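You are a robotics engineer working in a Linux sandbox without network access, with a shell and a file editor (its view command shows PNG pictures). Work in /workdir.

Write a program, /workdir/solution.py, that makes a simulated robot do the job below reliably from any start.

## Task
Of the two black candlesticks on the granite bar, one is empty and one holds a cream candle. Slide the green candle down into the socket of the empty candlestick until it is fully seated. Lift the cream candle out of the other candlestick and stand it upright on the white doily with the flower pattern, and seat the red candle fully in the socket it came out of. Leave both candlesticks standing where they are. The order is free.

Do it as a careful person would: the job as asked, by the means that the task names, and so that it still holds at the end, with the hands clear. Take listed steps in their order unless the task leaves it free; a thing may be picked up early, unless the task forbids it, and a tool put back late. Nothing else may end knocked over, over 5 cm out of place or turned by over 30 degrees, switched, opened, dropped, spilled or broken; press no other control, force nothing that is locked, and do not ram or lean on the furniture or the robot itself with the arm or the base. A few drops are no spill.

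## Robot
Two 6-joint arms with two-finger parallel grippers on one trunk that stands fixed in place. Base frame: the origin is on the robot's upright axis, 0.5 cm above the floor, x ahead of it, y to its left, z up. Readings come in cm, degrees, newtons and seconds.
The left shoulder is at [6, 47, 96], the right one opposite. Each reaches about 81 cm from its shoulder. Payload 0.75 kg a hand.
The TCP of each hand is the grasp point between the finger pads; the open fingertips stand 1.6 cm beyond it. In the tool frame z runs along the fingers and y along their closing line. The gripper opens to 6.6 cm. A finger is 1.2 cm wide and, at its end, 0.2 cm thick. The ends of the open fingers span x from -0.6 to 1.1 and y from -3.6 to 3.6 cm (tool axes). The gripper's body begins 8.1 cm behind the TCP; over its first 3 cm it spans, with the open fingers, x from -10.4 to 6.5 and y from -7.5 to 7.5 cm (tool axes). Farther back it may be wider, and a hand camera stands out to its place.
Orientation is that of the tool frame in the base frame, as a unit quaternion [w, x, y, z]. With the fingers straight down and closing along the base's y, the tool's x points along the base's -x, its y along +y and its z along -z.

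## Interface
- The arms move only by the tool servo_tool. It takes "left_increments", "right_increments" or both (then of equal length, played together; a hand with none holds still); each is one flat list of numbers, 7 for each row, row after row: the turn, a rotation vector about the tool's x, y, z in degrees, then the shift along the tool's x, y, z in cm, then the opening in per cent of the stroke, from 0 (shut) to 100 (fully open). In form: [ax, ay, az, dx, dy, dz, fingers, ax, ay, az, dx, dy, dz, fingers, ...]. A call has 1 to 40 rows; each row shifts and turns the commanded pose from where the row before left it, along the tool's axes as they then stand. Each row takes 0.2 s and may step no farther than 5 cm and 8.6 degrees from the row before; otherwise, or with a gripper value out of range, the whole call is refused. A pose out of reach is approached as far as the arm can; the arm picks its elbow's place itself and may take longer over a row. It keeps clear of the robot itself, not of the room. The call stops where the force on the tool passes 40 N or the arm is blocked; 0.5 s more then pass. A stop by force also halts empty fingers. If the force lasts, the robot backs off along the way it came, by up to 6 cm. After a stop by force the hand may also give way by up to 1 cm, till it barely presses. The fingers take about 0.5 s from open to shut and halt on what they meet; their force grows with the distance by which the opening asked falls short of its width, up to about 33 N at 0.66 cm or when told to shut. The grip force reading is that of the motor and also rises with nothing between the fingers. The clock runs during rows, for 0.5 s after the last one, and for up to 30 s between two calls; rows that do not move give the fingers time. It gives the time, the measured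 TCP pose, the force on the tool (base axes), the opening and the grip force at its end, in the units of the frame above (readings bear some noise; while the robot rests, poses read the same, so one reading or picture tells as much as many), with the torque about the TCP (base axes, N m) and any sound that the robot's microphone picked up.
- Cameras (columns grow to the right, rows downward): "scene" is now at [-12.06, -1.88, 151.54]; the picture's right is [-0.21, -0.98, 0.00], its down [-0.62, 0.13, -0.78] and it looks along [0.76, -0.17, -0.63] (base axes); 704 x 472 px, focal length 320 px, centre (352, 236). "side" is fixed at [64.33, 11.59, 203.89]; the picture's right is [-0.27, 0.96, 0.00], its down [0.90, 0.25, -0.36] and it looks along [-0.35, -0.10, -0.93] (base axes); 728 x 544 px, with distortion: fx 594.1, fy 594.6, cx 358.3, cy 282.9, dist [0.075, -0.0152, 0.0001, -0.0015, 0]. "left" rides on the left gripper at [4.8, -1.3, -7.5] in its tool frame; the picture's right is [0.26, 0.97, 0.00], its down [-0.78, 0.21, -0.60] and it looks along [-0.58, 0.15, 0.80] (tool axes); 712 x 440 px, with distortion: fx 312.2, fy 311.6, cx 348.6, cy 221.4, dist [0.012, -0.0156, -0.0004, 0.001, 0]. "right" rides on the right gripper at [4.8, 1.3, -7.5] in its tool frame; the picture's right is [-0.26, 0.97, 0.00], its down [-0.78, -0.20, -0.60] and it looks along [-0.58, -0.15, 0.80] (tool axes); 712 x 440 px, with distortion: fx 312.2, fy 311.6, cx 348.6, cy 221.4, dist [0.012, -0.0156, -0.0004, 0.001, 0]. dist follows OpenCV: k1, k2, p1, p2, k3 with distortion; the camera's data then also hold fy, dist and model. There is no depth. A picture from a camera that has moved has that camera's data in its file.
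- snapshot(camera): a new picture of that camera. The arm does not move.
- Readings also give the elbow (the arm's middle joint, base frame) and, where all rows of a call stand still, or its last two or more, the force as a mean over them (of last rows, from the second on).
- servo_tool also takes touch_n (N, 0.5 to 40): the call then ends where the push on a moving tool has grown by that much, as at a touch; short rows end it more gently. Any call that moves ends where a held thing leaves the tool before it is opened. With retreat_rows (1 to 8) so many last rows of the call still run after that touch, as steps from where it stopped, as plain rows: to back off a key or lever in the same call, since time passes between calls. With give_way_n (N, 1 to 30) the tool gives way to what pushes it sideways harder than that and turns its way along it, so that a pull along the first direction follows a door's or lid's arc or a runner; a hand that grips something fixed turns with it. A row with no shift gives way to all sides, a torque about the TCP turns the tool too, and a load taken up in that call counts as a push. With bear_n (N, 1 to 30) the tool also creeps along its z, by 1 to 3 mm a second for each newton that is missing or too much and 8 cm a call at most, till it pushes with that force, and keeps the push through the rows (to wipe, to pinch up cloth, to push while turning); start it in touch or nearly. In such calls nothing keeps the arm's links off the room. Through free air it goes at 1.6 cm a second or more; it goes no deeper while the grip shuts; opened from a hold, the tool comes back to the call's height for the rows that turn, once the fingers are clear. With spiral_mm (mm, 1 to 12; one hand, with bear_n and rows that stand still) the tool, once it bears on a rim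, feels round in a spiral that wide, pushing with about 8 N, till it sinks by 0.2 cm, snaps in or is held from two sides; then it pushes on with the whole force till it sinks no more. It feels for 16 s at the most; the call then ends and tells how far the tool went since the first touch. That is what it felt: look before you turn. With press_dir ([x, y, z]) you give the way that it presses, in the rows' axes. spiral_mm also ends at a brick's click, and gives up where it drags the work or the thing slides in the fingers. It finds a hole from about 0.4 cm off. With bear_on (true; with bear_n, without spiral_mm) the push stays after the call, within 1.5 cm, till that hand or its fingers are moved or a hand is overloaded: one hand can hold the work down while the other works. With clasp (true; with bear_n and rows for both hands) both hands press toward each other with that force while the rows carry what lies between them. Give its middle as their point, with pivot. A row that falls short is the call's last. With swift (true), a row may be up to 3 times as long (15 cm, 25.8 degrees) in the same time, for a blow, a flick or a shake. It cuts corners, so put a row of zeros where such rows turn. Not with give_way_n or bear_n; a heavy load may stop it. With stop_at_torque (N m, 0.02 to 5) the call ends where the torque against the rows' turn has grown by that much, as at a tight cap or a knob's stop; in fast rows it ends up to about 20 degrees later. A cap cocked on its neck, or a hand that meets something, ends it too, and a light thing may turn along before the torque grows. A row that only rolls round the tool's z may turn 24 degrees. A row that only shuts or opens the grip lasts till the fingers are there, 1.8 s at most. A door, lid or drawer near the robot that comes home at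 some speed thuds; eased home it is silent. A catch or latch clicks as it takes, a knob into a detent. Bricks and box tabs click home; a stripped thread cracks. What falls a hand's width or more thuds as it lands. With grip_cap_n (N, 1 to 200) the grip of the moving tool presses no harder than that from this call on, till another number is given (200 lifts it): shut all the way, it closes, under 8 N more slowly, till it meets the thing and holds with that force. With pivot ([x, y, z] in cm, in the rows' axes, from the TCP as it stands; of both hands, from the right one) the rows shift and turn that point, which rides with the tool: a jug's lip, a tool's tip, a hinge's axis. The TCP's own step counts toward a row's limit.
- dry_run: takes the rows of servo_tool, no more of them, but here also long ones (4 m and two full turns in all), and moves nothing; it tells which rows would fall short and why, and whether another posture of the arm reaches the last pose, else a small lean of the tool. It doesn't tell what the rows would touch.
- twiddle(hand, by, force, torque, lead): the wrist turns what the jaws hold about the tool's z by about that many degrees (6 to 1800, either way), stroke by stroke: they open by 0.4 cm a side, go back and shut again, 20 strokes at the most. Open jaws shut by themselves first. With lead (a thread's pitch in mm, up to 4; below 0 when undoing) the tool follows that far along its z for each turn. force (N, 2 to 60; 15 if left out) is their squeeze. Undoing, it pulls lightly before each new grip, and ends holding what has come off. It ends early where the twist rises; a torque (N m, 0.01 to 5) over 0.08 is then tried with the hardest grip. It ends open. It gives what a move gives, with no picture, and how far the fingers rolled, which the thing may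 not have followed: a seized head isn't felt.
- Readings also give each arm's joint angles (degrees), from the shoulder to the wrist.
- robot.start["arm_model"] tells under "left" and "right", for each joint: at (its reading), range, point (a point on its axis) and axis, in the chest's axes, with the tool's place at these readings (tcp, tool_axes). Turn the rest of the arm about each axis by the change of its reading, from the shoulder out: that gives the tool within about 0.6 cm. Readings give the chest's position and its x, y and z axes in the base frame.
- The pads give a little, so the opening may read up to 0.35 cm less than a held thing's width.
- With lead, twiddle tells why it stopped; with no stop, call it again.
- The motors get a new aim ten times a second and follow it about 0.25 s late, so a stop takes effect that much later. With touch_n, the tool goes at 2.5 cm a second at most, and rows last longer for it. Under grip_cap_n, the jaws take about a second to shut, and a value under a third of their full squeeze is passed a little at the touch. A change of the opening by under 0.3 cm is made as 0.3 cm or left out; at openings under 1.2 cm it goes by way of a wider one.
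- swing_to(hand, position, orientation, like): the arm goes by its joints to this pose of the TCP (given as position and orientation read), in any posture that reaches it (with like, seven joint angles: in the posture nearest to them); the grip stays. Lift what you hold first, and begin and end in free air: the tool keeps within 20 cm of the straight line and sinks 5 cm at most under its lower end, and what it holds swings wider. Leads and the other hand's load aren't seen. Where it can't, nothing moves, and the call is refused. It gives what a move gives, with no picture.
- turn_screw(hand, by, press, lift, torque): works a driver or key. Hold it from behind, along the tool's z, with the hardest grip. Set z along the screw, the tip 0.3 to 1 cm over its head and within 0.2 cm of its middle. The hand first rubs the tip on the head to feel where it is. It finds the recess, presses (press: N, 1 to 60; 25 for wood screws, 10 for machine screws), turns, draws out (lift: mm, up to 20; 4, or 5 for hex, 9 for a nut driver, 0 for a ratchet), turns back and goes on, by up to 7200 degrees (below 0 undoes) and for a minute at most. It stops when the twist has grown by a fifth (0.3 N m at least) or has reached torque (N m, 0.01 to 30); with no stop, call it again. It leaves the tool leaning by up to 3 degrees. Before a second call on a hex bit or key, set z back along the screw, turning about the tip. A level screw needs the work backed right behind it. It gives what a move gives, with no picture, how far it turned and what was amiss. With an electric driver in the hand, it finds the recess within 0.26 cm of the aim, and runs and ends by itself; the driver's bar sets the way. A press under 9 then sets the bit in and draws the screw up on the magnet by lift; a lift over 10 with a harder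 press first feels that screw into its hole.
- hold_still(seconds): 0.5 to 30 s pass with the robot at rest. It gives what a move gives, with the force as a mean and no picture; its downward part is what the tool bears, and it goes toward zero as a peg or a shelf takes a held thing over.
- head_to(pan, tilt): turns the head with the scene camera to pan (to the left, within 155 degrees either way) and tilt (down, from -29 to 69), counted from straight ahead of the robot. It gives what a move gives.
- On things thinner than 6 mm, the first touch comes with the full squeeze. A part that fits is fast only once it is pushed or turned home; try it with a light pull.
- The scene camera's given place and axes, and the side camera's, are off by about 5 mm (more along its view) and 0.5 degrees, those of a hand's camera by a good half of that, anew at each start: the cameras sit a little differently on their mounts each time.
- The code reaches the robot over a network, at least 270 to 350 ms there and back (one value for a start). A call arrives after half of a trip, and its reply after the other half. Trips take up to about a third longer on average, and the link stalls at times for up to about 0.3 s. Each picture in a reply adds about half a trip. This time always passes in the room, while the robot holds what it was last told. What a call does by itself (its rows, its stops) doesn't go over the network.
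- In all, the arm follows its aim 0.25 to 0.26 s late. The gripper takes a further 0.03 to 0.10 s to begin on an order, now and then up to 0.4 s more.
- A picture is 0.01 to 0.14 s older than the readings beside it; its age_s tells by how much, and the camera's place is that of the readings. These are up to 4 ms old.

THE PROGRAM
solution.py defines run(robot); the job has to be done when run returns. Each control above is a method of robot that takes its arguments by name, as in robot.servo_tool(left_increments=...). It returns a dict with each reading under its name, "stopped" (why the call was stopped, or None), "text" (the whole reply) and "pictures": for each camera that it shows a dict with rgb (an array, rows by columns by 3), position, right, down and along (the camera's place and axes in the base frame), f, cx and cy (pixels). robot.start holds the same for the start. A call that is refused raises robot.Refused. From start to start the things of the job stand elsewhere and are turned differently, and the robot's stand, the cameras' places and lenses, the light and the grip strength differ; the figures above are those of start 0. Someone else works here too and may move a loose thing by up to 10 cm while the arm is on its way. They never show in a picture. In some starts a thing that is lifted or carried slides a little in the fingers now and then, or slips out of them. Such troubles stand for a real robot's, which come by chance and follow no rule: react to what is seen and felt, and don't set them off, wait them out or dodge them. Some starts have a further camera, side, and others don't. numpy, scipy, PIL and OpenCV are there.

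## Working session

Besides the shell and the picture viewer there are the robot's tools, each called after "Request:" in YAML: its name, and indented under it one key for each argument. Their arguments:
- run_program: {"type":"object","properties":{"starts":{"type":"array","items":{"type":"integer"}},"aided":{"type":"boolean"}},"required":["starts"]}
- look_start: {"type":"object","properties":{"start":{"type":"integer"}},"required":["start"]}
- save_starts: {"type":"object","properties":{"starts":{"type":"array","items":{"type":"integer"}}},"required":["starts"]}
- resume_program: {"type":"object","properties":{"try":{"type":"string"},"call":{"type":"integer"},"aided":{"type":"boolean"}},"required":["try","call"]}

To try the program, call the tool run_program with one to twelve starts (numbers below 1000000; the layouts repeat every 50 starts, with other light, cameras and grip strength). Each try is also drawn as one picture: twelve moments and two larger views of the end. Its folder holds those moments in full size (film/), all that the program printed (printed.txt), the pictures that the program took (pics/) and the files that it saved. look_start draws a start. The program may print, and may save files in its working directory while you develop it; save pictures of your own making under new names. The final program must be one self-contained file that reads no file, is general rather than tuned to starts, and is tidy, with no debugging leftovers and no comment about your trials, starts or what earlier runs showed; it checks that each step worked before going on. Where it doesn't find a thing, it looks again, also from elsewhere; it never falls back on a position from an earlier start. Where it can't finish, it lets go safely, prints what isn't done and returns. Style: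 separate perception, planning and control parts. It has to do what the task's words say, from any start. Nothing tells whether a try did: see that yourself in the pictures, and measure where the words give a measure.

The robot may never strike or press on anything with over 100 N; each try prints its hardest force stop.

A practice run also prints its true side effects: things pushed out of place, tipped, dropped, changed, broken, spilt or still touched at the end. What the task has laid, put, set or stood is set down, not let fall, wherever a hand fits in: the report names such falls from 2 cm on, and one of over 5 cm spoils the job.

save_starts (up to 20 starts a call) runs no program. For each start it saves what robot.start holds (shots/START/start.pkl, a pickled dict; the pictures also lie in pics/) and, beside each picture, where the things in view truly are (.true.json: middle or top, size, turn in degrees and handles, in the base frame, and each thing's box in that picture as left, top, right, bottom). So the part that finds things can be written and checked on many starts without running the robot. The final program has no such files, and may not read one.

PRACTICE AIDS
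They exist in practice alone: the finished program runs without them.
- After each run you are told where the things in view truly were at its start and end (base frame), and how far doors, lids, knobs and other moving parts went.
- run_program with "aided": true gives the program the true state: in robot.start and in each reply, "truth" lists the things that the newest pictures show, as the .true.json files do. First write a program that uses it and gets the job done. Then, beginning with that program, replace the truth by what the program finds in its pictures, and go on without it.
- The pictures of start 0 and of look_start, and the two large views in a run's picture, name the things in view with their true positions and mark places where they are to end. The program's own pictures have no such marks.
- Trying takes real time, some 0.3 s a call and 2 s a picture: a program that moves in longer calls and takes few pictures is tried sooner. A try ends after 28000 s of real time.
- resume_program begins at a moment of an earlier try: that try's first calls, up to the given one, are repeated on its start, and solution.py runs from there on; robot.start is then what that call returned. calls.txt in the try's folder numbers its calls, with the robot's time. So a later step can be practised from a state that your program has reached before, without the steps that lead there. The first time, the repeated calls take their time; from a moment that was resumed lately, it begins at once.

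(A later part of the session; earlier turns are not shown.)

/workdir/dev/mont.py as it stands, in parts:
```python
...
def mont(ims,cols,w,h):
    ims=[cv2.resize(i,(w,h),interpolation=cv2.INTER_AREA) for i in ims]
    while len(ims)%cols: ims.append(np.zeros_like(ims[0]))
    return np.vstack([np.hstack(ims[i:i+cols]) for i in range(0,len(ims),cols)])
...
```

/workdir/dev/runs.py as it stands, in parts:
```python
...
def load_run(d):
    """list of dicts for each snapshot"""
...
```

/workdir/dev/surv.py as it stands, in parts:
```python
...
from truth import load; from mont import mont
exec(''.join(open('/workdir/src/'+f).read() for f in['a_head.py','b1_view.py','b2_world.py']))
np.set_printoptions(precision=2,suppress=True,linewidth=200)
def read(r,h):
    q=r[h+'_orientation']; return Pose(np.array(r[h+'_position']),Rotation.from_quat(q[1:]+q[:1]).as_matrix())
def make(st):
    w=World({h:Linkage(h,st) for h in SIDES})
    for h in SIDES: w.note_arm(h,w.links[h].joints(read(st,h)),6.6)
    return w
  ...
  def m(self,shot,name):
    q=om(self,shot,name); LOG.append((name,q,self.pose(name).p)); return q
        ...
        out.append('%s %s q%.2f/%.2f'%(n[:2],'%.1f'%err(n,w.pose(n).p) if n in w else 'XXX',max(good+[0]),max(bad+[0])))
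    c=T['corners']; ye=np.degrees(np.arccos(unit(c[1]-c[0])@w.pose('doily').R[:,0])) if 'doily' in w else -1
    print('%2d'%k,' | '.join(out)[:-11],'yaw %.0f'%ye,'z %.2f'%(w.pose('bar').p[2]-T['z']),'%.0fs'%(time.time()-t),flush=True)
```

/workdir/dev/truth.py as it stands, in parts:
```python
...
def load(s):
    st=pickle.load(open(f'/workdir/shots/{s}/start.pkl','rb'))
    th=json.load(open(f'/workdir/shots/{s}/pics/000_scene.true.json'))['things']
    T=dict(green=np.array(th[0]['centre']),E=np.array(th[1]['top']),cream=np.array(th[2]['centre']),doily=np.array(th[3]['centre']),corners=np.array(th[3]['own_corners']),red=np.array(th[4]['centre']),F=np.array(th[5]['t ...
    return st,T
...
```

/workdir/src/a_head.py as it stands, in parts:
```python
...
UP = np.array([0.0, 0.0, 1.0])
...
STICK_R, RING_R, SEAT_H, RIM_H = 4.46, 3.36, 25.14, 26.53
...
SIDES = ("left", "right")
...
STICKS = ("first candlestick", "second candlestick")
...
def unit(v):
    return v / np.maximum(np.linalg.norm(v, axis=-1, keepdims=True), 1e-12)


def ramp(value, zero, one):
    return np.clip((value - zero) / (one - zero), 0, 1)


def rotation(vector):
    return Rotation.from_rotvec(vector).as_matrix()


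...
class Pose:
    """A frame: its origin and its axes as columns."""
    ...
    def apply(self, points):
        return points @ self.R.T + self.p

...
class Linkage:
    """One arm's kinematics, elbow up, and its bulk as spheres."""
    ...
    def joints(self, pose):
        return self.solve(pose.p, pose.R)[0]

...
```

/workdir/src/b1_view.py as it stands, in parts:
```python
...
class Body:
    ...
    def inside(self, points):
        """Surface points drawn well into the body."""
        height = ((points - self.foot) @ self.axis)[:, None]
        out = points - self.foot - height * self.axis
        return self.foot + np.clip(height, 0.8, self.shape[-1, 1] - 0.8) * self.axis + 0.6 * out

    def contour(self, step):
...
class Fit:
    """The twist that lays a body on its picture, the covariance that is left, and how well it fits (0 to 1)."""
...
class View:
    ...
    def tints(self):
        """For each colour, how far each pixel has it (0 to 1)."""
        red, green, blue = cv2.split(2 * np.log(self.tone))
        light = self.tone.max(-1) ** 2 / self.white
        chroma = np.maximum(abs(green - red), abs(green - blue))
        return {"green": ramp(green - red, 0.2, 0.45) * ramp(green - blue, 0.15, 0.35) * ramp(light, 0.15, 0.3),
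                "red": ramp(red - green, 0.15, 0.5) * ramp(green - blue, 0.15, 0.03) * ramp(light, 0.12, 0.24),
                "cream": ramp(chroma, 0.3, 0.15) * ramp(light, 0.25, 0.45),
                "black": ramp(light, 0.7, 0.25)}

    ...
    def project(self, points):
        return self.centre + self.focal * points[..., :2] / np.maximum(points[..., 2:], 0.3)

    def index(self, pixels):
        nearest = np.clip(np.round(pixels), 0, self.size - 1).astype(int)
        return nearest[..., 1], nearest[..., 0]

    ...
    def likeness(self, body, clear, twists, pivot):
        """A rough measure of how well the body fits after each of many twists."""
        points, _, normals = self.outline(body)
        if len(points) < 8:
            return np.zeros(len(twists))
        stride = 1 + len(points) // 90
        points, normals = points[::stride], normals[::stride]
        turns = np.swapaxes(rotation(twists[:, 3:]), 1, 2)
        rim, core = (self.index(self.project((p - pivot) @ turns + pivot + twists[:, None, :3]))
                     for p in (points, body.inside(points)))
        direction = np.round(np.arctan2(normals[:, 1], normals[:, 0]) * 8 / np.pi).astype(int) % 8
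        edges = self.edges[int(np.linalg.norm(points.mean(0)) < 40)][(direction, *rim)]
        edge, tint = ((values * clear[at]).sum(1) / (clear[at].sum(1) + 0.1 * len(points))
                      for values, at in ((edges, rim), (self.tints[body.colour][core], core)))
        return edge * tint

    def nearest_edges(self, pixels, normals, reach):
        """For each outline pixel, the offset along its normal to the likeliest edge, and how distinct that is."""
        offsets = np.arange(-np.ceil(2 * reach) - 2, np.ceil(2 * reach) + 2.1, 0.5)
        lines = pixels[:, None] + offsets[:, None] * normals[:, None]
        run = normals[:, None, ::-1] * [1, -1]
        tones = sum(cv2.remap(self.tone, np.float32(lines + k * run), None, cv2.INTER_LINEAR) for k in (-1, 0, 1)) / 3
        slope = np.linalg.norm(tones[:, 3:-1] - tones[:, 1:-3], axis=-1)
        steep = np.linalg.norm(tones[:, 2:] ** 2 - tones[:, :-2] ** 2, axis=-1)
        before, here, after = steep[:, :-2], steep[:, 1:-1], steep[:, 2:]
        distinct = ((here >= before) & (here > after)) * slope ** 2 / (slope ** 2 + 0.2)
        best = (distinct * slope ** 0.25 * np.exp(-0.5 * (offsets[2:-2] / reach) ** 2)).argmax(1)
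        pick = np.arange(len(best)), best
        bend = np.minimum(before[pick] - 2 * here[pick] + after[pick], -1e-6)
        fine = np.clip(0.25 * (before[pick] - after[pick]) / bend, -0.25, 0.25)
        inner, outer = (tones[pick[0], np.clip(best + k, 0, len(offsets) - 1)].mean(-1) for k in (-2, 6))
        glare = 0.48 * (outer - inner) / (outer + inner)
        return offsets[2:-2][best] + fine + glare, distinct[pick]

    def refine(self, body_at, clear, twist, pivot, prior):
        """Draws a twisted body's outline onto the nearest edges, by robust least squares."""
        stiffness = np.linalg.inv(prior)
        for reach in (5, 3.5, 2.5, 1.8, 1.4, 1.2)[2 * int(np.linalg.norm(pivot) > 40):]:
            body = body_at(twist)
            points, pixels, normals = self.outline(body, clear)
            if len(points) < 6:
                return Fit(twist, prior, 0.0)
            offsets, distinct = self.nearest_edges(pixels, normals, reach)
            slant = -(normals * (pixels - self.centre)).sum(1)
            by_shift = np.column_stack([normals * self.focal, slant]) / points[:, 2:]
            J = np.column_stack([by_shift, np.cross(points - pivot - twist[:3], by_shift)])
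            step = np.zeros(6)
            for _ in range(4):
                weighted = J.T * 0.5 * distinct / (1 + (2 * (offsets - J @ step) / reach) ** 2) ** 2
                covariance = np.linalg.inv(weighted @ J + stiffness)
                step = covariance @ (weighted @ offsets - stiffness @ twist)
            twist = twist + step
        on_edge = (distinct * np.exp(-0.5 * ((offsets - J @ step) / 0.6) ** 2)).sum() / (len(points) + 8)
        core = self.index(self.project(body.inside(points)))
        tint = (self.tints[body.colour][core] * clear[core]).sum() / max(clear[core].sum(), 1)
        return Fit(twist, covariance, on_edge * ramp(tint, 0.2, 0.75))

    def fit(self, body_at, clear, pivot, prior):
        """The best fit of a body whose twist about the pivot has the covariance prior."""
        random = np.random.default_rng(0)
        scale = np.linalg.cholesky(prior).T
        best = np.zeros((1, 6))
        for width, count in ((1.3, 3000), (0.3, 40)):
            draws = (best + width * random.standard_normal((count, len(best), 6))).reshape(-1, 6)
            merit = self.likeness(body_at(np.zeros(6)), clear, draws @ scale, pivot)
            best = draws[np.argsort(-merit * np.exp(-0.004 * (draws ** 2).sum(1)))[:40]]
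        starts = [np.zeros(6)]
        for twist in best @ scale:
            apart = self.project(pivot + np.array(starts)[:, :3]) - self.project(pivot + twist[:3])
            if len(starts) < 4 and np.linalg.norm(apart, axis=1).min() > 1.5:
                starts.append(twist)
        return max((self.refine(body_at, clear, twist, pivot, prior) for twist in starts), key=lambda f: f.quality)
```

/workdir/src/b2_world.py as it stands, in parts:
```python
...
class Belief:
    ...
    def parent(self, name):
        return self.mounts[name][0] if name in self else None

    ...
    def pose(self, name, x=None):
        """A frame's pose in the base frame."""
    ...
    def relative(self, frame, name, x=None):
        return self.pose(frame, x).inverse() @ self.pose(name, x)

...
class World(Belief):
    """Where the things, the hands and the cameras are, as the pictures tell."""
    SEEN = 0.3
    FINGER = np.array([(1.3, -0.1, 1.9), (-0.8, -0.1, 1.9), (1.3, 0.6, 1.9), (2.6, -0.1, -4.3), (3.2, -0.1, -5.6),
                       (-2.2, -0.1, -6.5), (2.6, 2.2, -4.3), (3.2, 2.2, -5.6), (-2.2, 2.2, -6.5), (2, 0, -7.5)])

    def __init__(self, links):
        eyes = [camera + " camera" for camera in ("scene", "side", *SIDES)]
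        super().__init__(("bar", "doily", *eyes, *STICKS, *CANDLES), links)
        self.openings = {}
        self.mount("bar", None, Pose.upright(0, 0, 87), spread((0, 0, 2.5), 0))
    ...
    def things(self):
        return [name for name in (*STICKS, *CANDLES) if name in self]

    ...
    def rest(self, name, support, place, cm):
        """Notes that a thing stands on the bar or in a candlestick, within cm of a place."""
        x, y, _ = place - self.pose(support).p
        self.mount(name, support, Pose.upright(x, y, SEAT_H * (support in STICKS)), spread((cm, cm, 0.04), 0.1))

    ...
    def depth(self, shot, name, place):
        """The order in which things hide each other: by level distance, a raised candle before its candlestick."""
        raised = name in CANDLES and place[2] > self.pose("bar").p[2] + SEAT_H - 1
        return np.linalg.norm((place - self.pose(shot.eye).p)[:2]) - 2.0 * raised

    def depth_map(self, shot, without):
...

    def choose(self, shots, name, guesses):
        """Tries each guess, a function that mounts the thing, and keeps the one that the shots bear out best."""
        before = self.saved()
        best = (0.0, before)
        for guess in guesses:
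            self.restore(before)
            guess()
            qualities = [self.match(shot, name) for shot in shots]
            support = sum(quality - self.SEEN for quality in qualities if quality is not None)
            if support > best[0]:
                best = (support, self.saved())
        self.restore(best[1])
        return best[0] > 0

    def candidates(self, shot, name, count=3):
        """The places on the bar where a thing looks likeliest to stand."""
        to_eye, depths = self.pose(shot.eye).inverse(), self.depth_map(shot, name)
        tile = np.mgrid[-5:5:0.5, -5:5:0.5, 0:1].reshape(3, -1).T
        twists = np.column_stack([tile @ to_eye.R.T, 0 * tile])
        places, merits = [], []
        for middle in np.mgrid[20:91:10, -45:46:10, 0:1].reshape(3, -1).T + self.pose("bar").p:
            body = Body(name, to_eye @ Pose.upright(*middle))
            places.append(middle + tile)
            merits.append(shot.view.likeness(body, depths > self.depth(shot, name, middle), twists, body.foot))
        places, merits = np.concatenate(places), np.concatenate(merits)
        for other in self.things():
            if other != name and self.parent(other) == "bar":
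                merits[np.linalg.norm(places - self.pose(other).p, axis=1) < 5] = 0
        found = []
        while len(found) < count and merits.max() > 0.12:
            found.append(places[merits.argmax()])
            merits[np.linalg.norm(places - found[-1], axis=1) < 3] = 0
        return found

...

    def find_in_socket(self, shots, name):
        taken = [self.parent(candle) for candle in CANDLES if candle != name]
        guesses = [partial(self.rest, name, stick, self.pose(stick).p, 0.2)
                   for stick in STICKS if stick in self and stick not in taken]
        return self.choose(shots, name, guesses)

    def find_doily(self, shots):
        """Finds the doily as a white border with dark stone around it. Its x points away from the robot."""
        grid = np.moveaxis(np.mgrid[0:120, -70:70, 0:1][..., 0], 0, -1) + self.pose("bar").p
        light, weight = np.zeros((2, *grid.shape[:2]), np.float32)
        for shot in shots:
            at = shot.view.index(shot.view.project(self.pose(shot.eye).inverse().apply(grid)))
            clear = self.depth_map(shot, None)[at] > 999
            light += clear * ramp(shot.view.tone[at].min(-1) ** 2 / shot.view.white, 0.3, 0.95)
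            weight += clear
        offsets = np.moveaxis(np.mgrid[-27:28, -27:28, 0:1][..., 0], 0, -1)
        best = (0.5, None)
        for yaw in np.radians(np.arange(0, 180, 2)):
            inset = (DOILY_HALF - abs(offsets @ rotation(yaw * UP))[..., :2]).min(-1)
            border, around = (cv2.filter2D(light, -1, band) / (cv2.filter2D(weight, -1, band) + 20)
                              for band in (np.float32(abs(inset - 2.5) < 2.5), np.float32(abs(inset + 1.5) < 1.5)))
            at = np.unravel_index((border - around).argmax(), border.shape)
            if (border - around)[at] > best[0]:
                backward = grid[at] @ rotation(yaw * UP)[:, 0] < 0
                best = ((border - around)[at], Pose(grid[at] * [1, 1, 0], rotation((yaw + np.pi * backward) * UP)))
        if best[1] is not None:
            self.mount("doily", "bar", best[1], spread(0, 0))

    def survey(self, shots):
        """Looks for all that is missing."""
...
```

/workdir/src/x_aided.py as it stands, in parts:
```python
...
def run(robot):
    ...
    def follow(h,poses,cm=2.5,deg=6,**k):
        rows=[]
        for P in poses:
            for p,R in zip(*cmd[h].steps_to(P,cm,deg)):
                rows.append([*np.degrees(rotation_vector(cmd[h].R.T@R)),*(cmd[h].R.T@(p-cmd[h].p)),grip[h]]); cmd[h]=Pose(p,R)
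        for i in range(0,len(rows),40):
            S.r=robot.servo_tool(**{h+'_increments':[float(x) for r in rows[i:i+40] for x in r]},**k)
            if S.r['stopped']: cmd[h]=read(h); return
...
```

View /workdir/dev/m.png

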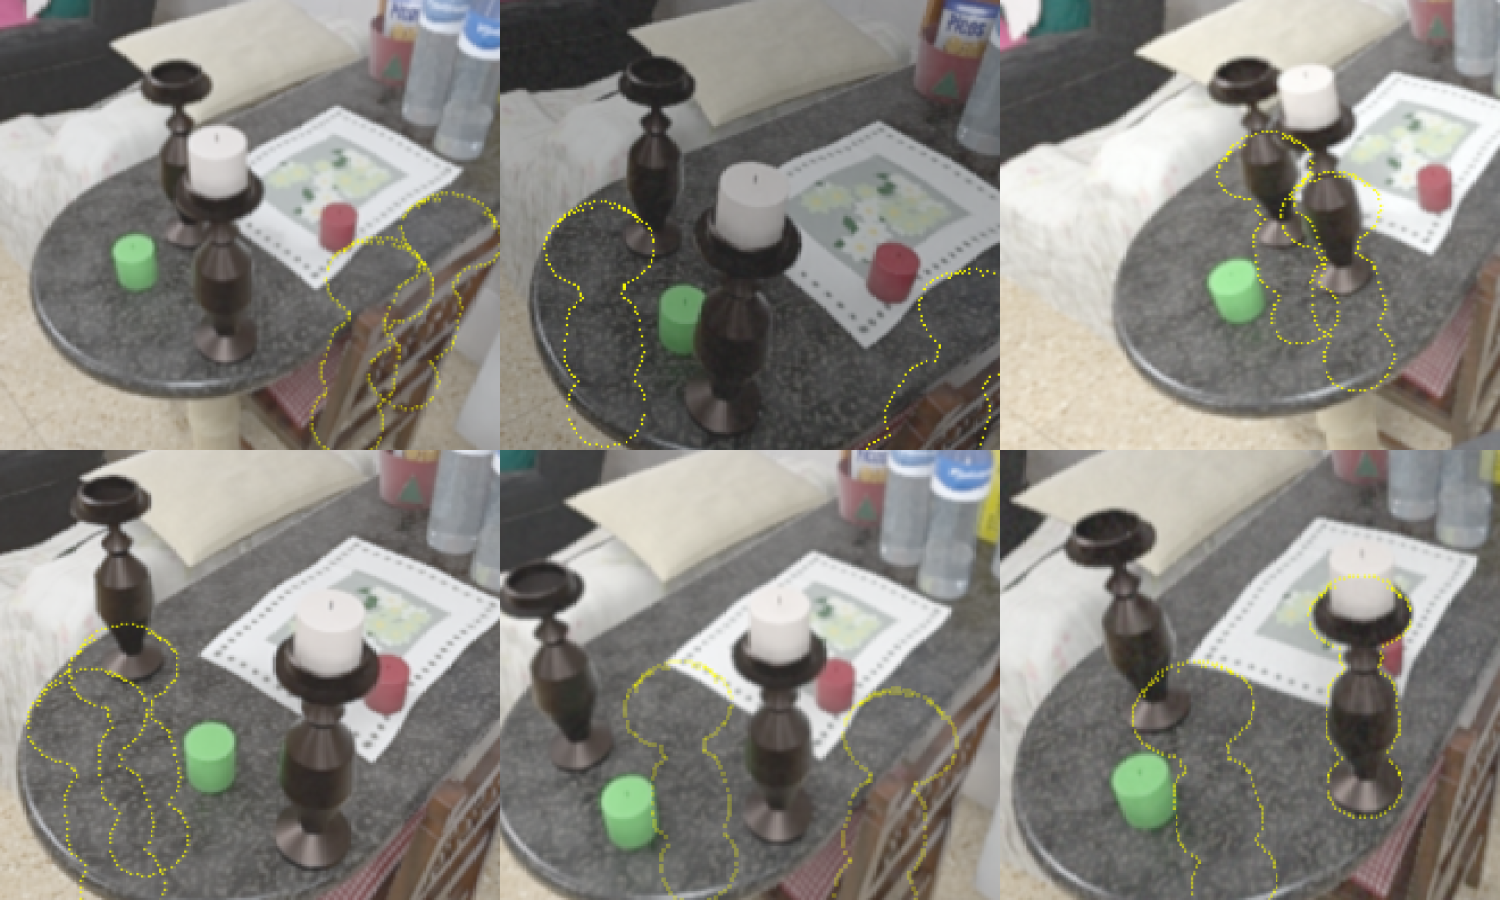

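```bash
cd /workdir && cat > dev/ed.py <<'E'
def sub(f,a,b):
    f='/workdir/src/'+f; s=open(f).read(); assert s.count(a)==1,(s.count(a),a); open(f,'w').write(s.replace(a,b))
def between(f,a,z,b):
    f='/workdir/src/'+f; s=open(f).read(); assert s.count(a)==1,(s.count(a),a); i=s.index(a); j=s.index(z,i+1) if z else len(s); open(f,'w').write(s[:i]+b+s[j:])
E
cd dev && python3 - <<'E'
from ed import *
between('b1_view.py','''        turns = np.swapaxes(rotation(twists''','    def nearest_edges','''        near = int(np.linalg.norm(points.mean(0)) < 40)
        turns = np.swapaxes(rotation(twists[:, 3:]), 1, 2)
        pixels, core = (self.project((p - pivot) @ turns + pivot + twists[:, None, :3])
                        for p in (points, body.inside(points)))
        rim, core = self.index(pixels), self.index(core)
        direction = np.round(np.arctan2(normals[:, 1], normals[:, 0]) * 8 / np.pi).astype(int) % 8
        edges = self.edges[near][(direction, *rim)]
        if body.colour == "black":
            inner, outer = (self.tone[..., 1][self.index(pixels + way * (2 + 3 * near) * normals)] for way in (-1, 1))
            edges *= 0.5 + 0.5 * np.tanh(2 * (outer - inner))
        edge = (edges * clear[rim]).sum(1) / (clear[rim].sum(1) + 0.1 * len(points))
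        return edge * self.colour_fit(body, clear, core)

    def colour_fit(self, body, clear, at):
        return ramp((self.tints[body.colour][at] * clear[at]).sum(-1) / np.maximum(clear[at].sum(-1), 1), 0.2, 0.75)

''')
sub('b1_view.py','''        tones = sum(cv2.remap(self.tone, np.float32(lines + k * run), None, cv2.INTER_LINEAR) for k in (-1, 0, 1)) / 3
        slope = np.linalg.norm(tones[:, 3:-1] - tones[:, 1:-3], axis=-1)
''','''        strips = [cv2.remap(self.tone, np.float32(lines + k * run), None, cv2.INTER_LINEAR) for k in (-1, 0, 1)]
        tones = sum(strips) / 3
        askew = np.linalg.norm(strips[2] - strips[0], axis=-1)[:, 2:-2] / 2
        slope = np.maximum(np.linalg.norm(tones[:, 3:-1] - tones[:, 1:-3], axis=-1) - askew, 0)
''')
sub('b1_view.py','slope ** 2 / (slope ** 2 + 0.2)','slope ** 2 / (slope ** 2 + 0.08 + askew ** 2)')
between('b1_view.py','''        core = self.index(self.project(body.inside(points)))''','    def fit(','''        core = self.index(self.project(body.inside(points)))
        return Fit(twist, covariance, on_edge * self.colour_fit(body, clear, core))

''')
between('b2_world.py','    def find_in_socket','    def find_doily','''    def socket_tint(self, shots, stick, colour):
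        """The share of a socket's mouth that shows a colour; None if it is hidden."""
        mouth = np.mgrid[-1.5:1.6, -1.5:1.6, 0:1].reshape(3, -1).T + (RIM_H + 0.3) * UP
        tints = []
        for shot in shots:
            at = shot.view.index(shot.view.project(self.relative(shot.eye, stick).apply(mouth)))
            clear = self.depth_map(shot, stick)[at] > self.depth(shot, stick, self.pose(stick).p) - RING_R
            tints += list(shot.view.tints[colour][at][clear])
        return np.mean(tints) if len(tints) >= 6 else None

    def find_in_socket(self, shots, name):
        for stick in STICKS:
            if stick in self and (self.socket_tint(shots, stick, name) or 0) > 0.8:
                self.rest(name, stick, self.pose(stick).p, 0.2)
                return True
        return False

''')
sub('b2_world.py','SEEN = 0.3','SEEN = 0.38')
E
cd ..; cat > dev/two.sh <<'E'
export OMP_NUM_THREADS=1 OPENBLAS_NUM_THREADS=1
python3 $1 0:20 $2 > /tmp/a.txt 2>&1 & python3 $1 20:40 $2 > /tmp/b.txt 2>&1; wait; cat /tmp/a.txt /tmp/b.txt
E
bash dev/two.sh dev/surv.py scene
```

```text
 0 fi 0.9 q0.67/0.20 | se 0.8 q0.52/0.22 | gr 0.7 q0.76/0.00 | cr 0.8 q0.00/0.00 | re XXX q0.26/0.00 | do 1.6 yaw 1 z -0.22 2s
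 1 fi 1.1 q0.73/0.23 | se 1.2 q0.71/0.22 | gr 1.1 q0.70/0.63 | cr 1.2 q0.00/0.00 | re 1.3 q0.66/0.00 | do 1.8 yaw 1 z 0.25 2s
 2 fi 0.4 q0.68/0.23 | se 0.4 q0.66/0.23 | gr 0.4 q0.78/0.50 | cr 0.4 q0.00/0.00 | re 0.5 q0.70/0.00 | do 0.9 yaw 3 z 0.08 2s
 3 fi 0.9 q0.66/0.21 | se 0.9 q0.51/0.22 | gr 1.0 q0.56/0.48 | cr 0.9 q0.00/0.00 | re 1.0 q0.75/0.00 | do 1.4 yaw 2 z 0.61 2s
 4 fi 1.0 q0.63/0.00 | se 1.2 q0.60/0.22 | gr 1.0 q0.81/0.00 | cr 1.0 q0.00/0.00 | re 1.2 q0.73/0.00 | do 0.9 yaw 3 z -0.06 2s
 5 fi 0.2 q0.66/0.00 | se 0.1 q0.52/0.16 | gr 0.3 q0.66/0.00 | cr 0.1 q0.00/0.00 | re 0.2 q0.74/0.00 | do 0.1 yaw 2 z 0.18 2s
 6 fi 0.3 q0.54/0.24 | se 0.2 q0.40/0.24 | gr 0.3 q0.73/0.00 | cr 0.2 q0.00/0.00 | re 0.2 q0.75/0.18 | do 0.4 yaw 1 z 0.64 2s
 7 fi 1.3 q0.58/0.19 | se 1.0 q0.53/0.21 | gr 1.1 q0.77/0.00 | cr 1.0 q0.00/0.00 | re 1.1 q0.70/0.17 | do 1.6 yaw 1 z 0.75 2s
 8 fi 0.8 q0.64/0.21 | se 0.8 q0.59/0.21 | gr 0.7 q0.80/0.00 | cr 0.8 q0.00/0.00 | re 0.9 q0.76/0.00 | do 1.2 yaw 2 z 1.16 2s
 9 fi 1.0 q0.65/0.19 | se 1.1 q0.63/0.22 | gr 1.1 q0.76/0.67 | cr 1.1 q0.00/0.00 | re 1.1 q0.78/0.24 | do 0.6 yaw 3 z -0.26 2s
10 fi 0.9 q0.63/0.17 | se 0.8 q0.59/0.17 | gr 0.8 q0.78/0.00 | cr 0.8 q0.00/0.00 | re 1.0 q0.59/0.38 | do 1.9 yaw 0 z 0.17 2s
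11 fi 0.6 q0.65/0.19 | se 0.5 q0.51/0.19 | gr 0.7 q0.77/0.61 | cr 0.5 q0.00/0.00 | re 0.5 q0.68/0.13 | do 0.7 yaw 2 z 0.60 2s
12 fi 0.9 q0.62/0.19 | se 0.7 q0.63/0.19 | gr 0.7 q0.79/0.00 | cr 0.7 q0.00/0.00 | re 0.8 q0.72/0.00 | do 1.4 yaw 3 z 0.10 2s
13 fi 0.2 q0.61/0.18 | se 0.2 q0.61/0.24 | gr 0.2 q0.78/0.00 | cr 0.2 q0.00/0.00 | re 0.2 q0.75/0.00 | do 0.1 yaw 3 z -0.26 2s
14 fi 0.9 q0.68/0.00 | se 0.8 q0.66/0.20 | gr 0.9 q0.79/0.00 | cr 0.8 q0.00/0.00 | re 1.1 q0.69/0.00 | do 1.9 yaw 1 z 0.18 3s
15 fi 0.8 q0.47/0.16 | se 0.8 q0.44/0.18 | gr 0.9 q0.64/0.43 | cr 0.8 q0.00/0.00 | re 0.9 q0.70/0.00 | do 0.4 yaw 1 z 0.62 2s
16 fi 1.8 q0.66/0.24 | se 1.6 q0.40/0.23 | gr 1.7 q0.54/0.46 | cr 1.6 q0.00/0.00 | re 1.8 q0.75/0.00 | do 1.8 yaw 2 z 0.77 2s
17 fi 1.3 q0.53/0.00 | se 1.3 q0.47/0.23 | gr 1.1 q0.74/0.00 | cr 1.3 q0.00/0.00 | re 1.3 q0.69/0.15 | do 1.9 yaw 1 z 0.60 2s
18 fi 1.0 q0.55/0.00 | se 0.9 q0.48/0.22 | gr 0.9 q0.76/0.00 | cr 0.9 q0.00/0.00 | re 1.2 q0.72/0.15 | do 1.7 yaw 2 z -0.62 2s
19 fi 0.4 q0.64/0.00 | se 0.3 q0.64/0.16 | gr 0.4 q0.76/0.00 | cr 0.2 q0.00/0.00 | re 0.3 q0.75/0.20 | do 0.5 yaw 1 z 0.58 2s
20 fi 1.0 q0.67/0.00 | se 1.0 q0.66/0.22 | gr 0.8 q0.79/0.00 | cr XXX q0.00/0.00 | re 0.9 q0.73/0.15 | do 1.5 yaw 2 z -0.41 2s
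21 fi 0.9 q0.72/0.25 | se 0.9 q0.66/0.26 | gr 0.9 q0.79/0.00 | cr 0.9 q0.00/0.00 | re 0.9 q0.74/0.15 | do 1.0 yaw 2 z -0.04 2s
22 fi 0.4 q0.71/0.24 | se 0.5 q0.69/0.22 | gr 0.4 q0.79/0.00 | cr 0.4 q0.00/0.00 | re 0.5 q0.70/0.04 | do 0.6 yaw 2 z -0.16 2s
23 fi 0.9 q0.65/0.19 | se 1.1 q0.62/0.19 | gr 0.8 q0.79/0.00 | cr 0.9 q0.00/0.00 | re 1.1 q0.75/0.16 | do 1.6 yaw 3 z -0.33 2s
24 fi 0.3 q0.67/0.24 | se 0.3 q0.56/0.21 | gr 0.2 q0.82/0.00 | cr 0.3 q0.00/0.00 | re 0.5 q0.77/0.15 | do 0.2 yaw 0 z 0.56 2s
25 fi 0.4 q0.71/0.00 | se 0.4 q0.68/0.23 | gr 0.5 q0.81/0.00 | cr 0.4 q0.00/0.00 | re 0.5 q0.79/0.17 | do 1.1 yaw 1 z 0.20 2s
26 fi 0.8 q0.63/0.22 | se 0.8 q0.60/0.21 | gr 0.9 q0.78/0.00 | cr 0.8 q0.00/0.00 | re 1.1 q0.75/0.18 | do 1.8 yaw 1 z -0.02 2s
27 fi 1.4 q0.64/0.54 | se 1.1 q0.53/0.21 | gr 1.3 q0.55/0.00 | cr 1.1 q0.00/0.00 | re 1.0 q0.68/0.00 | do 1.2 yaw 2 z -0.23 2s
28 fi 0.7 q0.70/0.24 | se 0.7 q0.42/0.24 | gr 0.8 q0.70/0.42 | cr 0.7 q0.00/0.00 | re 0.8 q0.74/0.00 | do 0.8 yaw 3 z -0.48 2s
29 fi 0.4 q0.63/0.22 | se 0.5 q0.53/0.19 | gr 0.5 q0.75/0.43 | cr 0.5 q0.00/0.00 | re 0.7 q0.76/0.00 | do 0.8 yaw 1 z -0.72 2s
30 fi 1.2 q0.63/0.19 | se 1.0 q0.57/0.21 | gr 1.0 q0.78/0.00 | cr 1.0 q0.00/0.00 | re 1.1 q0.69/0.10 | do 1.6 yaw 0 z 0.48 2s
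31 fi 0.9 q0.62/0.23 | se 0.6 q0.50/0.22 | gr 0.7 q0.78/0.00 | cr 0.6 q0.00/0.00 | re 0.7 q0.59/0.17 | do 1.5 yaw 3 z -0.30 2s
32 fi 1.3 q0.68/0.26 | se 0.8 q0.48/0.25 | gr 1.1 q0.79/0.00 | cr 0.8 q0.00/0.00 | re 1.0 q0.71/0.00 | do 2.1 yaw 1 z -0.06 2s
33 fi 0.7 q0.71/0.22 | se 0.6 q0.63/0.21 | gr 0.6 q0.80/0.00 | cr 0.6 q0.00/0.00 | re 0.9 q0.70/0.00 | do 1.0 yaw 2 z 0.01 2s
34 fi 1.5 q0.62/0.26 | se 1.7 q0.61/0.24 | gr 1.6 q0.78/0.73 | cr 1.5 q0.00/0.00 | re 1.7 q0.75/0.26 | do 2.2 yaw 0 z 0.43 2s
35 fi 0.6 q0.68/0.20 | se 0.5 q0.59/0.20 | gr 0.5 q0.80/0.00 | cr 0.5 q0.00/0.00 | re 0.7 q0.72/0.00 | do 0.6 yaw 2 z -0.34 2s
36 fi 0.4 q0.62/0.00 | se 0.4 q0.58/0.20 | gr 0.3 q0.76/0.00 | cr 0.4 q0.00/0.00 | re 0.5 q0.75/0.19 | do 0.4 yaw 1 z 0.01 3s
37 fi 0.6 q0.63/0.00 | se 0.8 q0.57/0.19 | gr 0.7 q0.78/0.73 | cr 0.6 q0.00/0.00 | re 0.8 q0.74/0.25 | do 0.5 yaw 0 z 0.07 2s
38 fi 0.1 q0.67/0.24 | se 0.3 q0.53/0.21 | gr 0.2 q0.77/0.00 | cr 0.3 q0.00/0.00 | re 0.1 q0.67/0.00 | do 0.3 yaw 2 z -0.29 2s
39 fi 0.2 q0.67/0.23 | se 0.1 q0.62/0.24 | gr 0.2 q0.78/0.00 | cr 0.1 q0.00/0.00 | re 0.1 q0.75/0.13 | do 0.2 yaw 1 z 0.47 3s
```

```bash
cd /workdir && sed -i 's/SEEN = 0.38/SEEN = 0.32/' src/b2_world.py && sed -i 's/ramp(chroma, 0.3, 0.15)/ramp(chroma, 0.4, 0.22)/' src/b1_view.py && cat > /tmp/d.py <<'E'
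import sys; sys.path.insert(0,'/workdir/dev')
from surv import *
ims=[]
for k in (20,5):
  st,T=load(k); w=make(st); S=[w.shot(c,st['pictures'][c]) for c in('scene','side','left')]; w.survey(S[:1])
  for sh in S:
    print([w.socket_tint([sh],s,'cream') for s in STICKS]); im=np.uint8((sh.view.tone*15.9).clip(0,255))[:,:,::-1].copy(); im[~sh.free,0]=200; ims.append(im)
cv2.imwrite('dev/m.png',mont(ims,3,500,400))
E
python3 /tmp/d.py; bash dev/two.sh dev/surv.py scene,side | cut -c1-150 | sed 's/ q0.00\/0.00//'
```

```text
[None, np.float32(0.0)]
[np.float32(0.0), np.float32(0.005062381)]
[None, None]
[np.float32(0.0), np.float32(1.0)]
[np.float32(0.0), np.float32(1.0)]
[None, None]
 0 fi 0.3 q0.67/0.22 | se 0.3 q0.52/0.24 | gr 0.3 q0.77/0.00 | cr 0.3 | re 0.4 q0.57/0.00 | do 0.6 yaw 1 z -0.11 5s
 1 fi 0.7 q0.74/0.21 | se 0.8 q0.73/0.21 | gr 0.7 q0.71/0.63 | cr 0.8 | re 0.8 q0.66/0.00 | do 1.4 yaw 1 z 0.32 5s
 2 fi 0.1 q0.68/0.23 | se 0.2 q0.68/0.24 | gr 0.2 q0.79/0.50 | cr 0.2 | re 0.2 q0.71/0.00 | do 0.3 yaw 3 z -0.13 6s
 3 fi 0.6 q0.64/0.21 | se 0.6 q0.66/0.23 | gr 0.7 q0.82/0.48 | cr XXX | re 0.7 q0.76/0.09 | do 0.7 yaw 2 z 0.13 5s
 4 fi 0.8 q0.62/0.24 | se 0.7 q0.62/0.24 | gr 0.7 q0.83/0.00 | cr 0.7 | re 0.7 q0.73/0.00 | do 0.9 yaw 3 z -0.04 6s
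 5 fi 0.4 q0.66/0.24 | se 0.3 q0.67/0.27 | gr 0.3 q0.84/0.00 | cr XXX | re 0.3 q0.73/0.13 | do 0.1 yaw 0 z -0.04 5s
 6 fi 0.3 q0.55/0.23 | se 0.6 q0.41/0.23 | gr 0.2 q0.73/0.00 | cr 0.6 | re 0.2 q0.76/0.21 | do 0.6 yaw 1 z 0.00 5s
 7 fi 1.6 q0.64/0.21 | se 1.6 q0.63/0.21 | gr 1.3 q0.79/0.00 | cr XXX | re 1.5 q0.69/0.18 | do 1.6 yaw 1 z 0.79 5s
 8 fi 0.7 q0.64/0.23 | se 0.6 q0.59/0.23 | gr 0.6 q0.80/0.00 | cr 0.6 | re 0.8 q0.76/0.10 | do 1.1 yaw 2 z 0.79 5s
 9 fi 0.8 q0.64/0.26 | se 0.8 q0.63/0.29 | gr 1.0 q0.76/0.67 | cr 0.8 | re 0.8 q0.79/0.24 | do 0.6 yaw 3 z -0.02 5s
10 fi 0.8 q0.64/0.62 | se 0.8 q0.57/0.25 | gr 0.8 q0.81/0.00 | cr 0.8 | re 0.9 q0.71/0.27 | do 1.5 yaw 2 z 0.07 5s
11 fi 0.4 q0.67/0.27 | se 0.5 q0.50/0.25 | gr 0.6 q0.78/0.61 | cr 0.5 | re 0.6 q0.68/0.00 | do 0.4 yaw 2 z 0.54 5s
12 fi 0.9 q0.62/0.27 | se 0.8 q0.61/0.26 | gr 0.8 q0.82/0.00 | cr 0.8 | re 1.0 q0.72/0.00 | do 1.4 yaw 1 z -0.27 5s
13 fi 0.1 q0.61/0.23 | se 0.1 q0.61/0.24 | gr 0.1 q0.83/0.00 | cr 0.1 | re 0.0 q0.75/0.00 | do 0.1 yaw 3 z -0.28 5s
14 fi 0.9 q0.69/0.24 | se 0.8 q0.65/0.23 | gr 1.0 q0.80/0.00 | cr 0.8 | re 1.0 q0.73/0.14 | do 0.9 yaw 1 z -0.07 5s
15 fi 0.5 q0.47/0.27 | se 0.4 q0.44/0.27 | gr 0.6 q0.79/0.43 | cr 0.4 | re 0.5 q0.72/0.00 | do 0.4 yaw 1 z 0.20 5s
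16 fi 0.9 q0.66/0.23 | se 0.7 q0.41/0.23 | gr 0.7 q0.61/0.46 | cr 0.7 | re 0.9 q0.76/0.00 | do 0.8 yaw 2 z 0.29 5s
17 fi 0.9 q0.58/0.21 | se 0.9 q0.46/0.24 | gr 0.8 q0.79/0.00 | cr 0.9 | re 0.9 q0.70/0.15 | do 0.5 yaw 3 z 0.22 5s
18 fi 0.4 q0.61/0.22 | se 0.4 q0.52/0.24 | gr 0.5 q0.79/0.00 | cr 0.4 | re 0.6 q0.74/0.15 | do 0.8 yaw 2 z -0.40 5s
19 fi 0.5 q0.63/0.27 | se 0.4 q0.64/0.27 | gr 0.5 q0.76/0.00 | cr 0.4 | re 0.4 q0.75/0.21 | do 0.5 yaw 1 z 0.37 5s
20 fi 0.7 q0.67/0.22 | se 0.6 q0.68/0.22 | gr 0.5 q0.81/0.00 | cr XXX | re 0.5 q0.75/0.14 | do 0.1 yaw 2 z -0.47 6s
21 fi 0.4 q0.73/0.26 | se 0.4 q0.66/0.25 | gr 0.5 q0.79/0.00 | cr 0.4 | re 0.4 q0.75/0.15 | do 1.0 yaw 0 z -0.06 5s
22 fi 0.5 q0.71/0.27 | se 0.5 q0.71/0.25 | gr 0.6 q0.79/0.00 | cr 0.5 | re 0.6 q0.70/0.00 | do 0.6 yaw 2 z -0.14 5s
23 fi 0.8 q0.66/0.22 | se 0.8 q0.66/0.23 | gr 0.7 q0.79/0.00 | cr 0.8 | re 0.9 q0.74/0.16 | do 0.7 yaw 3 z -0.21 6s
24 fi 0.6 q0.65/0.26 | se XXX q0.56/0.27 | gr 0.5 q0.82/0.00 | cr XXX | re 0.6 q0.78/0.17 | do 0.2 yaw 2 z 0.22 6s
25 fi 0.5 q0.70/0.28 | se 0.5 q0.69/0.28 | gr 0.6 q0.82/0.00 | cr 0.5 | re 0.6 q0.79/0.19 | do 1.1 yaw 1 z 0.10 5s
26 fi 0.7 q0.64/0.22 | se 0.6 q0.65/0.22 | gr 0.7 q0.78/0.00 | cr 0.6 | re 0.8 q0.75/0.18 | do 0.6 yaw 3 z -0.12 5s
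27 fi 0.6 q0.65/0.22 | se XXX q0.52/0.23 | gr 0.5 q0.58/0.00 | cr XXX | re 0.5 q0.64/0.00 | do 1.2 yaw 2 z -0.04 5s
28 fi 0.6 q0.70/0.23 | se XXX q0.43/0.25 | gr 0.6 q0.78/0.42 | cr XXX | re 0.4 q0.74/0.10 | do 0.8 yaw 3 z -0.70 5s
29 fi 0.5 q0.64/0.24 | se 0.5 q0.65/0.23 | gr 0.8 q0.75/0.43 | cr XXX | re 0.7 q0.76/0.00 | do 0.8 yaw 1 z -0.54 5s
30 fi 0.7 q0.63/0.25 | se 0.5 q0.56/0.25 | gr 0.5 q0.82/0.00 | cr 0.5 | re 0.7 q0.68/0.11 | do 0.2 yaw 0 z 0.35 5s
31 fi 0.8 q0.63/0.20 | se XXX q0.49/0.22 | gr 0.7 q0.83/0.00 | cr XXX | re 0.7 q0.67/0.18 | do 1.5 yaw 1 z -0.30 5s
32 fi 0.9 q0.69/0.25 | se 0.6 q0.47/0.25 | gr 0.8 q0.80/0.00 | cr 0.6 | re 0.7 q0.71/0.07 | do 1.1 yaw 1 z 0.07 5s
33 fi 0.4 q0.70/0.23 | se 0.3 q0.64/0.23 | gr 0.3 q0.80/0.00 | cr 0.3 | re 0.4 q0.71/0.00 | do 0.1 yaw 2 z -0.07 5s
34 fi 0.5 q0.63/0.23 | se 0.5 q0.63/0.23 | gr 0.5 q0.78/0.73 | cr 0.5 | re 0.5 q0.72/0.27 | do 0.2 yaw 0 z 0.31 5s
35 fi 0.6 q0.67/0.20 | se 0.6 q0.58/0.22 | gr 0.6 q0.80/0.00 | cr 0.6 | re 0.7 q0.73/0.08 | do 1.3 yaw 2 z -0.20 5s
36 fi 0.5 q0.66/0.00 | se 0.4 q0.59/0.20 | gr 0.4 q0.77/0.00 | cr 0.4 | re 0.5 q0.75/0.19 | do 0.4 yaw 1 z 0.14 5s
37 fi 0.7 q0.63/0.25 | se 0.5 q0.63/0.24 | gr 0.6 q0.80/0.73 | cr 0.5 | re 0.7 q0.74/0.22 | do 1.3 yaw 0 z -0.04 5s
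38 fi 0.3 q0.67/0.27 | se 0.2 q0.51/0.24 | gr 0.3 q0.78/0.00 | cr 0.2 | re 0.2 q0.67/0.15 | do 0.3 yaw 2 z -0.24 5s
39 fi 0.6 q0.69/0.21 | se 0.5 q0.64/0.24 | gr 0.6 q0.78/0.00 | cr 0.5 | re 0.6 q0.75/0.12 | do 1.0 yaw 1 z 0.33 5s
```

View /workdir/dev/m.png

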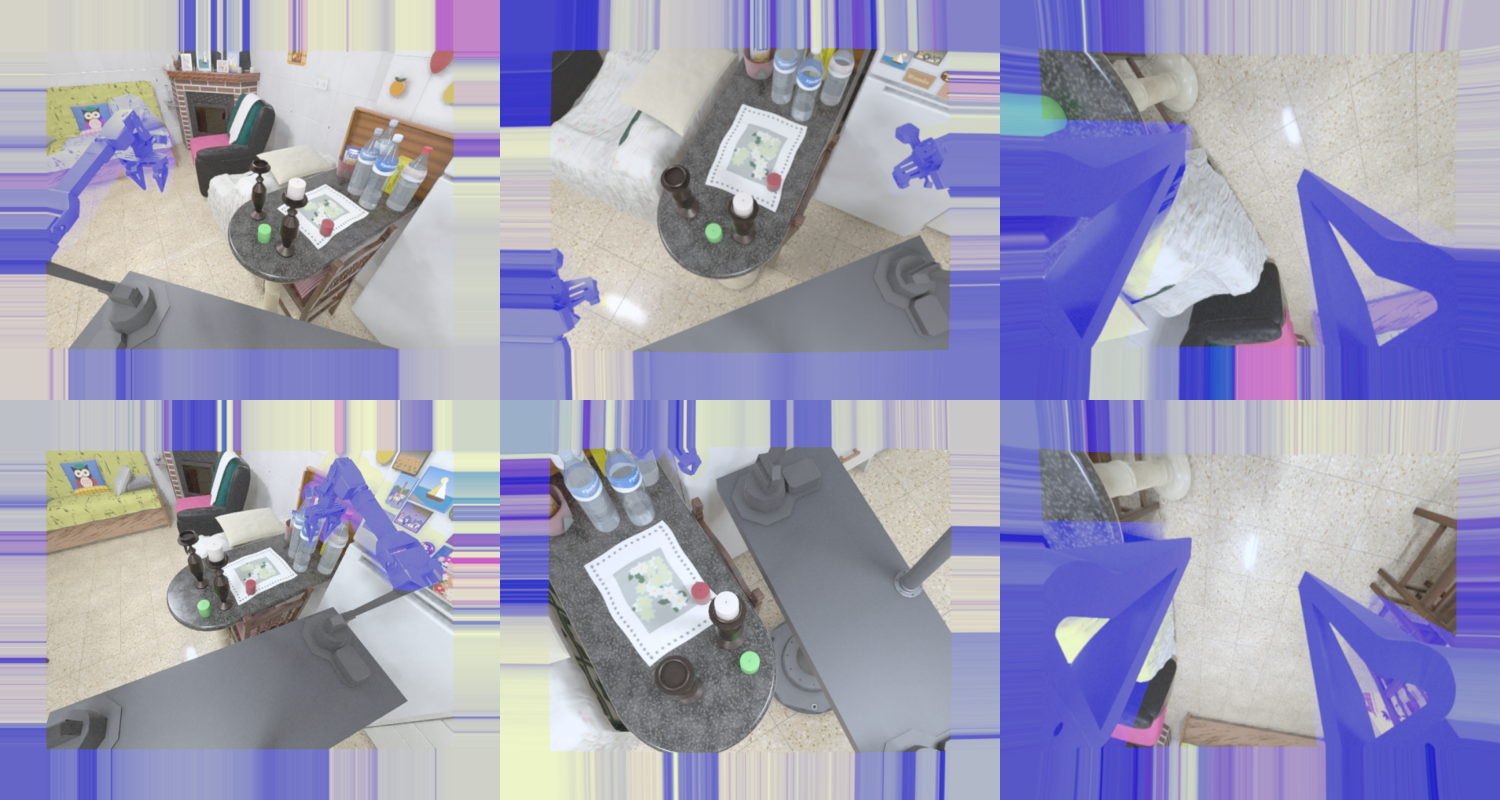

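```bash
cd /workdir/dev && python3 - <<'E'
from ed import *
sub('b1_view.py','''        return self.foot + np.clip(height, 0.8, self.shape[-1, 1] - 0.8) * self.axis + 0.6 * out
''','''        out -= unit(out) * 0.7
        return self.foot + np.clip(height, 0.8, self.shape[-1, 1] - 0.8) * self.axis + out
''')
sub('b2_world.py','''            support = sum(quality - self.SEEN for quality in qualities if quality is not None)
            if support > best[0]:''','''            support = sum(max(quality - self.SEEN, -0.03) for quality in qualities if quality is not None)
            if support > best[0] and self.has_room(name, self.pose(name).p):''')
sub('b2_world.py','''        for other in self.things():
            if other != name and self.parent(other) == "bar":
                merits[np.linalg.norm(places - self.pose(other).p, axis=1) < 5] = 0
''','''        merits *= self.has_room(name, places)
''')
sub('b2_world.py','''    def choose(self''','''    def has_room(self, name, places):
        others = [other for other in self.things() if other != name]
        return np.all([np.linalg.norm(places - self.pose(other).p, axis=-1) > 4.5 for other in others], axis=0)

    def choose(self''')
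E
cd ..; sed -i "s/    c=T\['corners'\]; ye/    if all(s in w for s in STICKS) and 'cream' in w: assert np.linalg.norm(w.pose(STICKS[0]).p-w.pose(STICKS[1]).p)>10\n    c=T['corners']; ye/" dev/surv.py;  bash dev/two.sh dev/surv.py scene,side > /tmp/s1.txt;  bash dev/two.sh dev/surv.py scene > /tmp/s2.txt; wc -l /tmp/s?.txt; grep -E "XXX|Err| [2-9]\.[0-9] q| [0-9][0-9]\.[0-9] " /tmp/s?.txt
```

```text
   40 /tmp/s1.txt
   40 /tmp/s2.txt
   80 total
/tmp/s2.txt: 0 fi 0.9 q0.67/0.20 | se 0.8 q0.60/0.22 | gr 0.7 q0.76/0.00 | cr 0.8 q0.00/0.00 | re XXX q0.00/0.00 | do 1.6 yaw 1 z -0.23 3s
```

```bash
cd /workdir && cat > dev/lag.py <<'E'
from surv import *; from runs import load_run
import matplotlib; matplotlib.use('Agg'); import matplotlib.pyplot as plt
fig,ax=plt.subplots(2,3,figsize=(15,9))
for d,mk in zip(sys.argv[1:],'o+x^svd*'):
    log,_=load_run(d); st=log[0][2]; L={h:Linkage(h,st) for h in SIDES}; cmd={h:read(st,h) for h in SIDES}; q={h:L[h].joints(cmd[h]) for h in SIDES}
    for name,k,r in log:
        if name!='servo_tool': continue
        if r['stopped']: break
        for h in SIDES:
            if h+'_increments' not in k: continue
            for row in np.reshape(k[h+'_increments'],(-1,7)): cmd[h]=cmd[h]@Pose(row[3:6],rotation(np.radians(row[:3])))
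            P=read(r,h); n=L[h].joints(P); dq=np.degrees(n-q[h]); q[h]=n; lag=np.degrees(L[h].joints(cmd[h])-n)
            for i in range(6):
                if abs(dq[i])>.3: ax.flat[i].plot(np.linalg.norm((P.p-L[h].shoulder)[:2]),lag[i],mk,c='r' if dq[i]>0 else 'b',mfc='none',ms=4 if abs(dq[i])<2 else 8)
plt.tight_layout(); plt.savefig('dev/m.png',dpi=90)
E
python3 dev/lag.py runs/005_start{2,4,7,8}
```

```text
Traceback (most recent call last):
  File "/workdir/dev/lag.py", line 2, in <module>
    import matplotlib; matplotlib.use('Agg'); import matplotlib.pyplot as plt
    ^^^^^^^^^^^^^^^^^
ModuleNotFoundError: No module named 'matplotlib'
```

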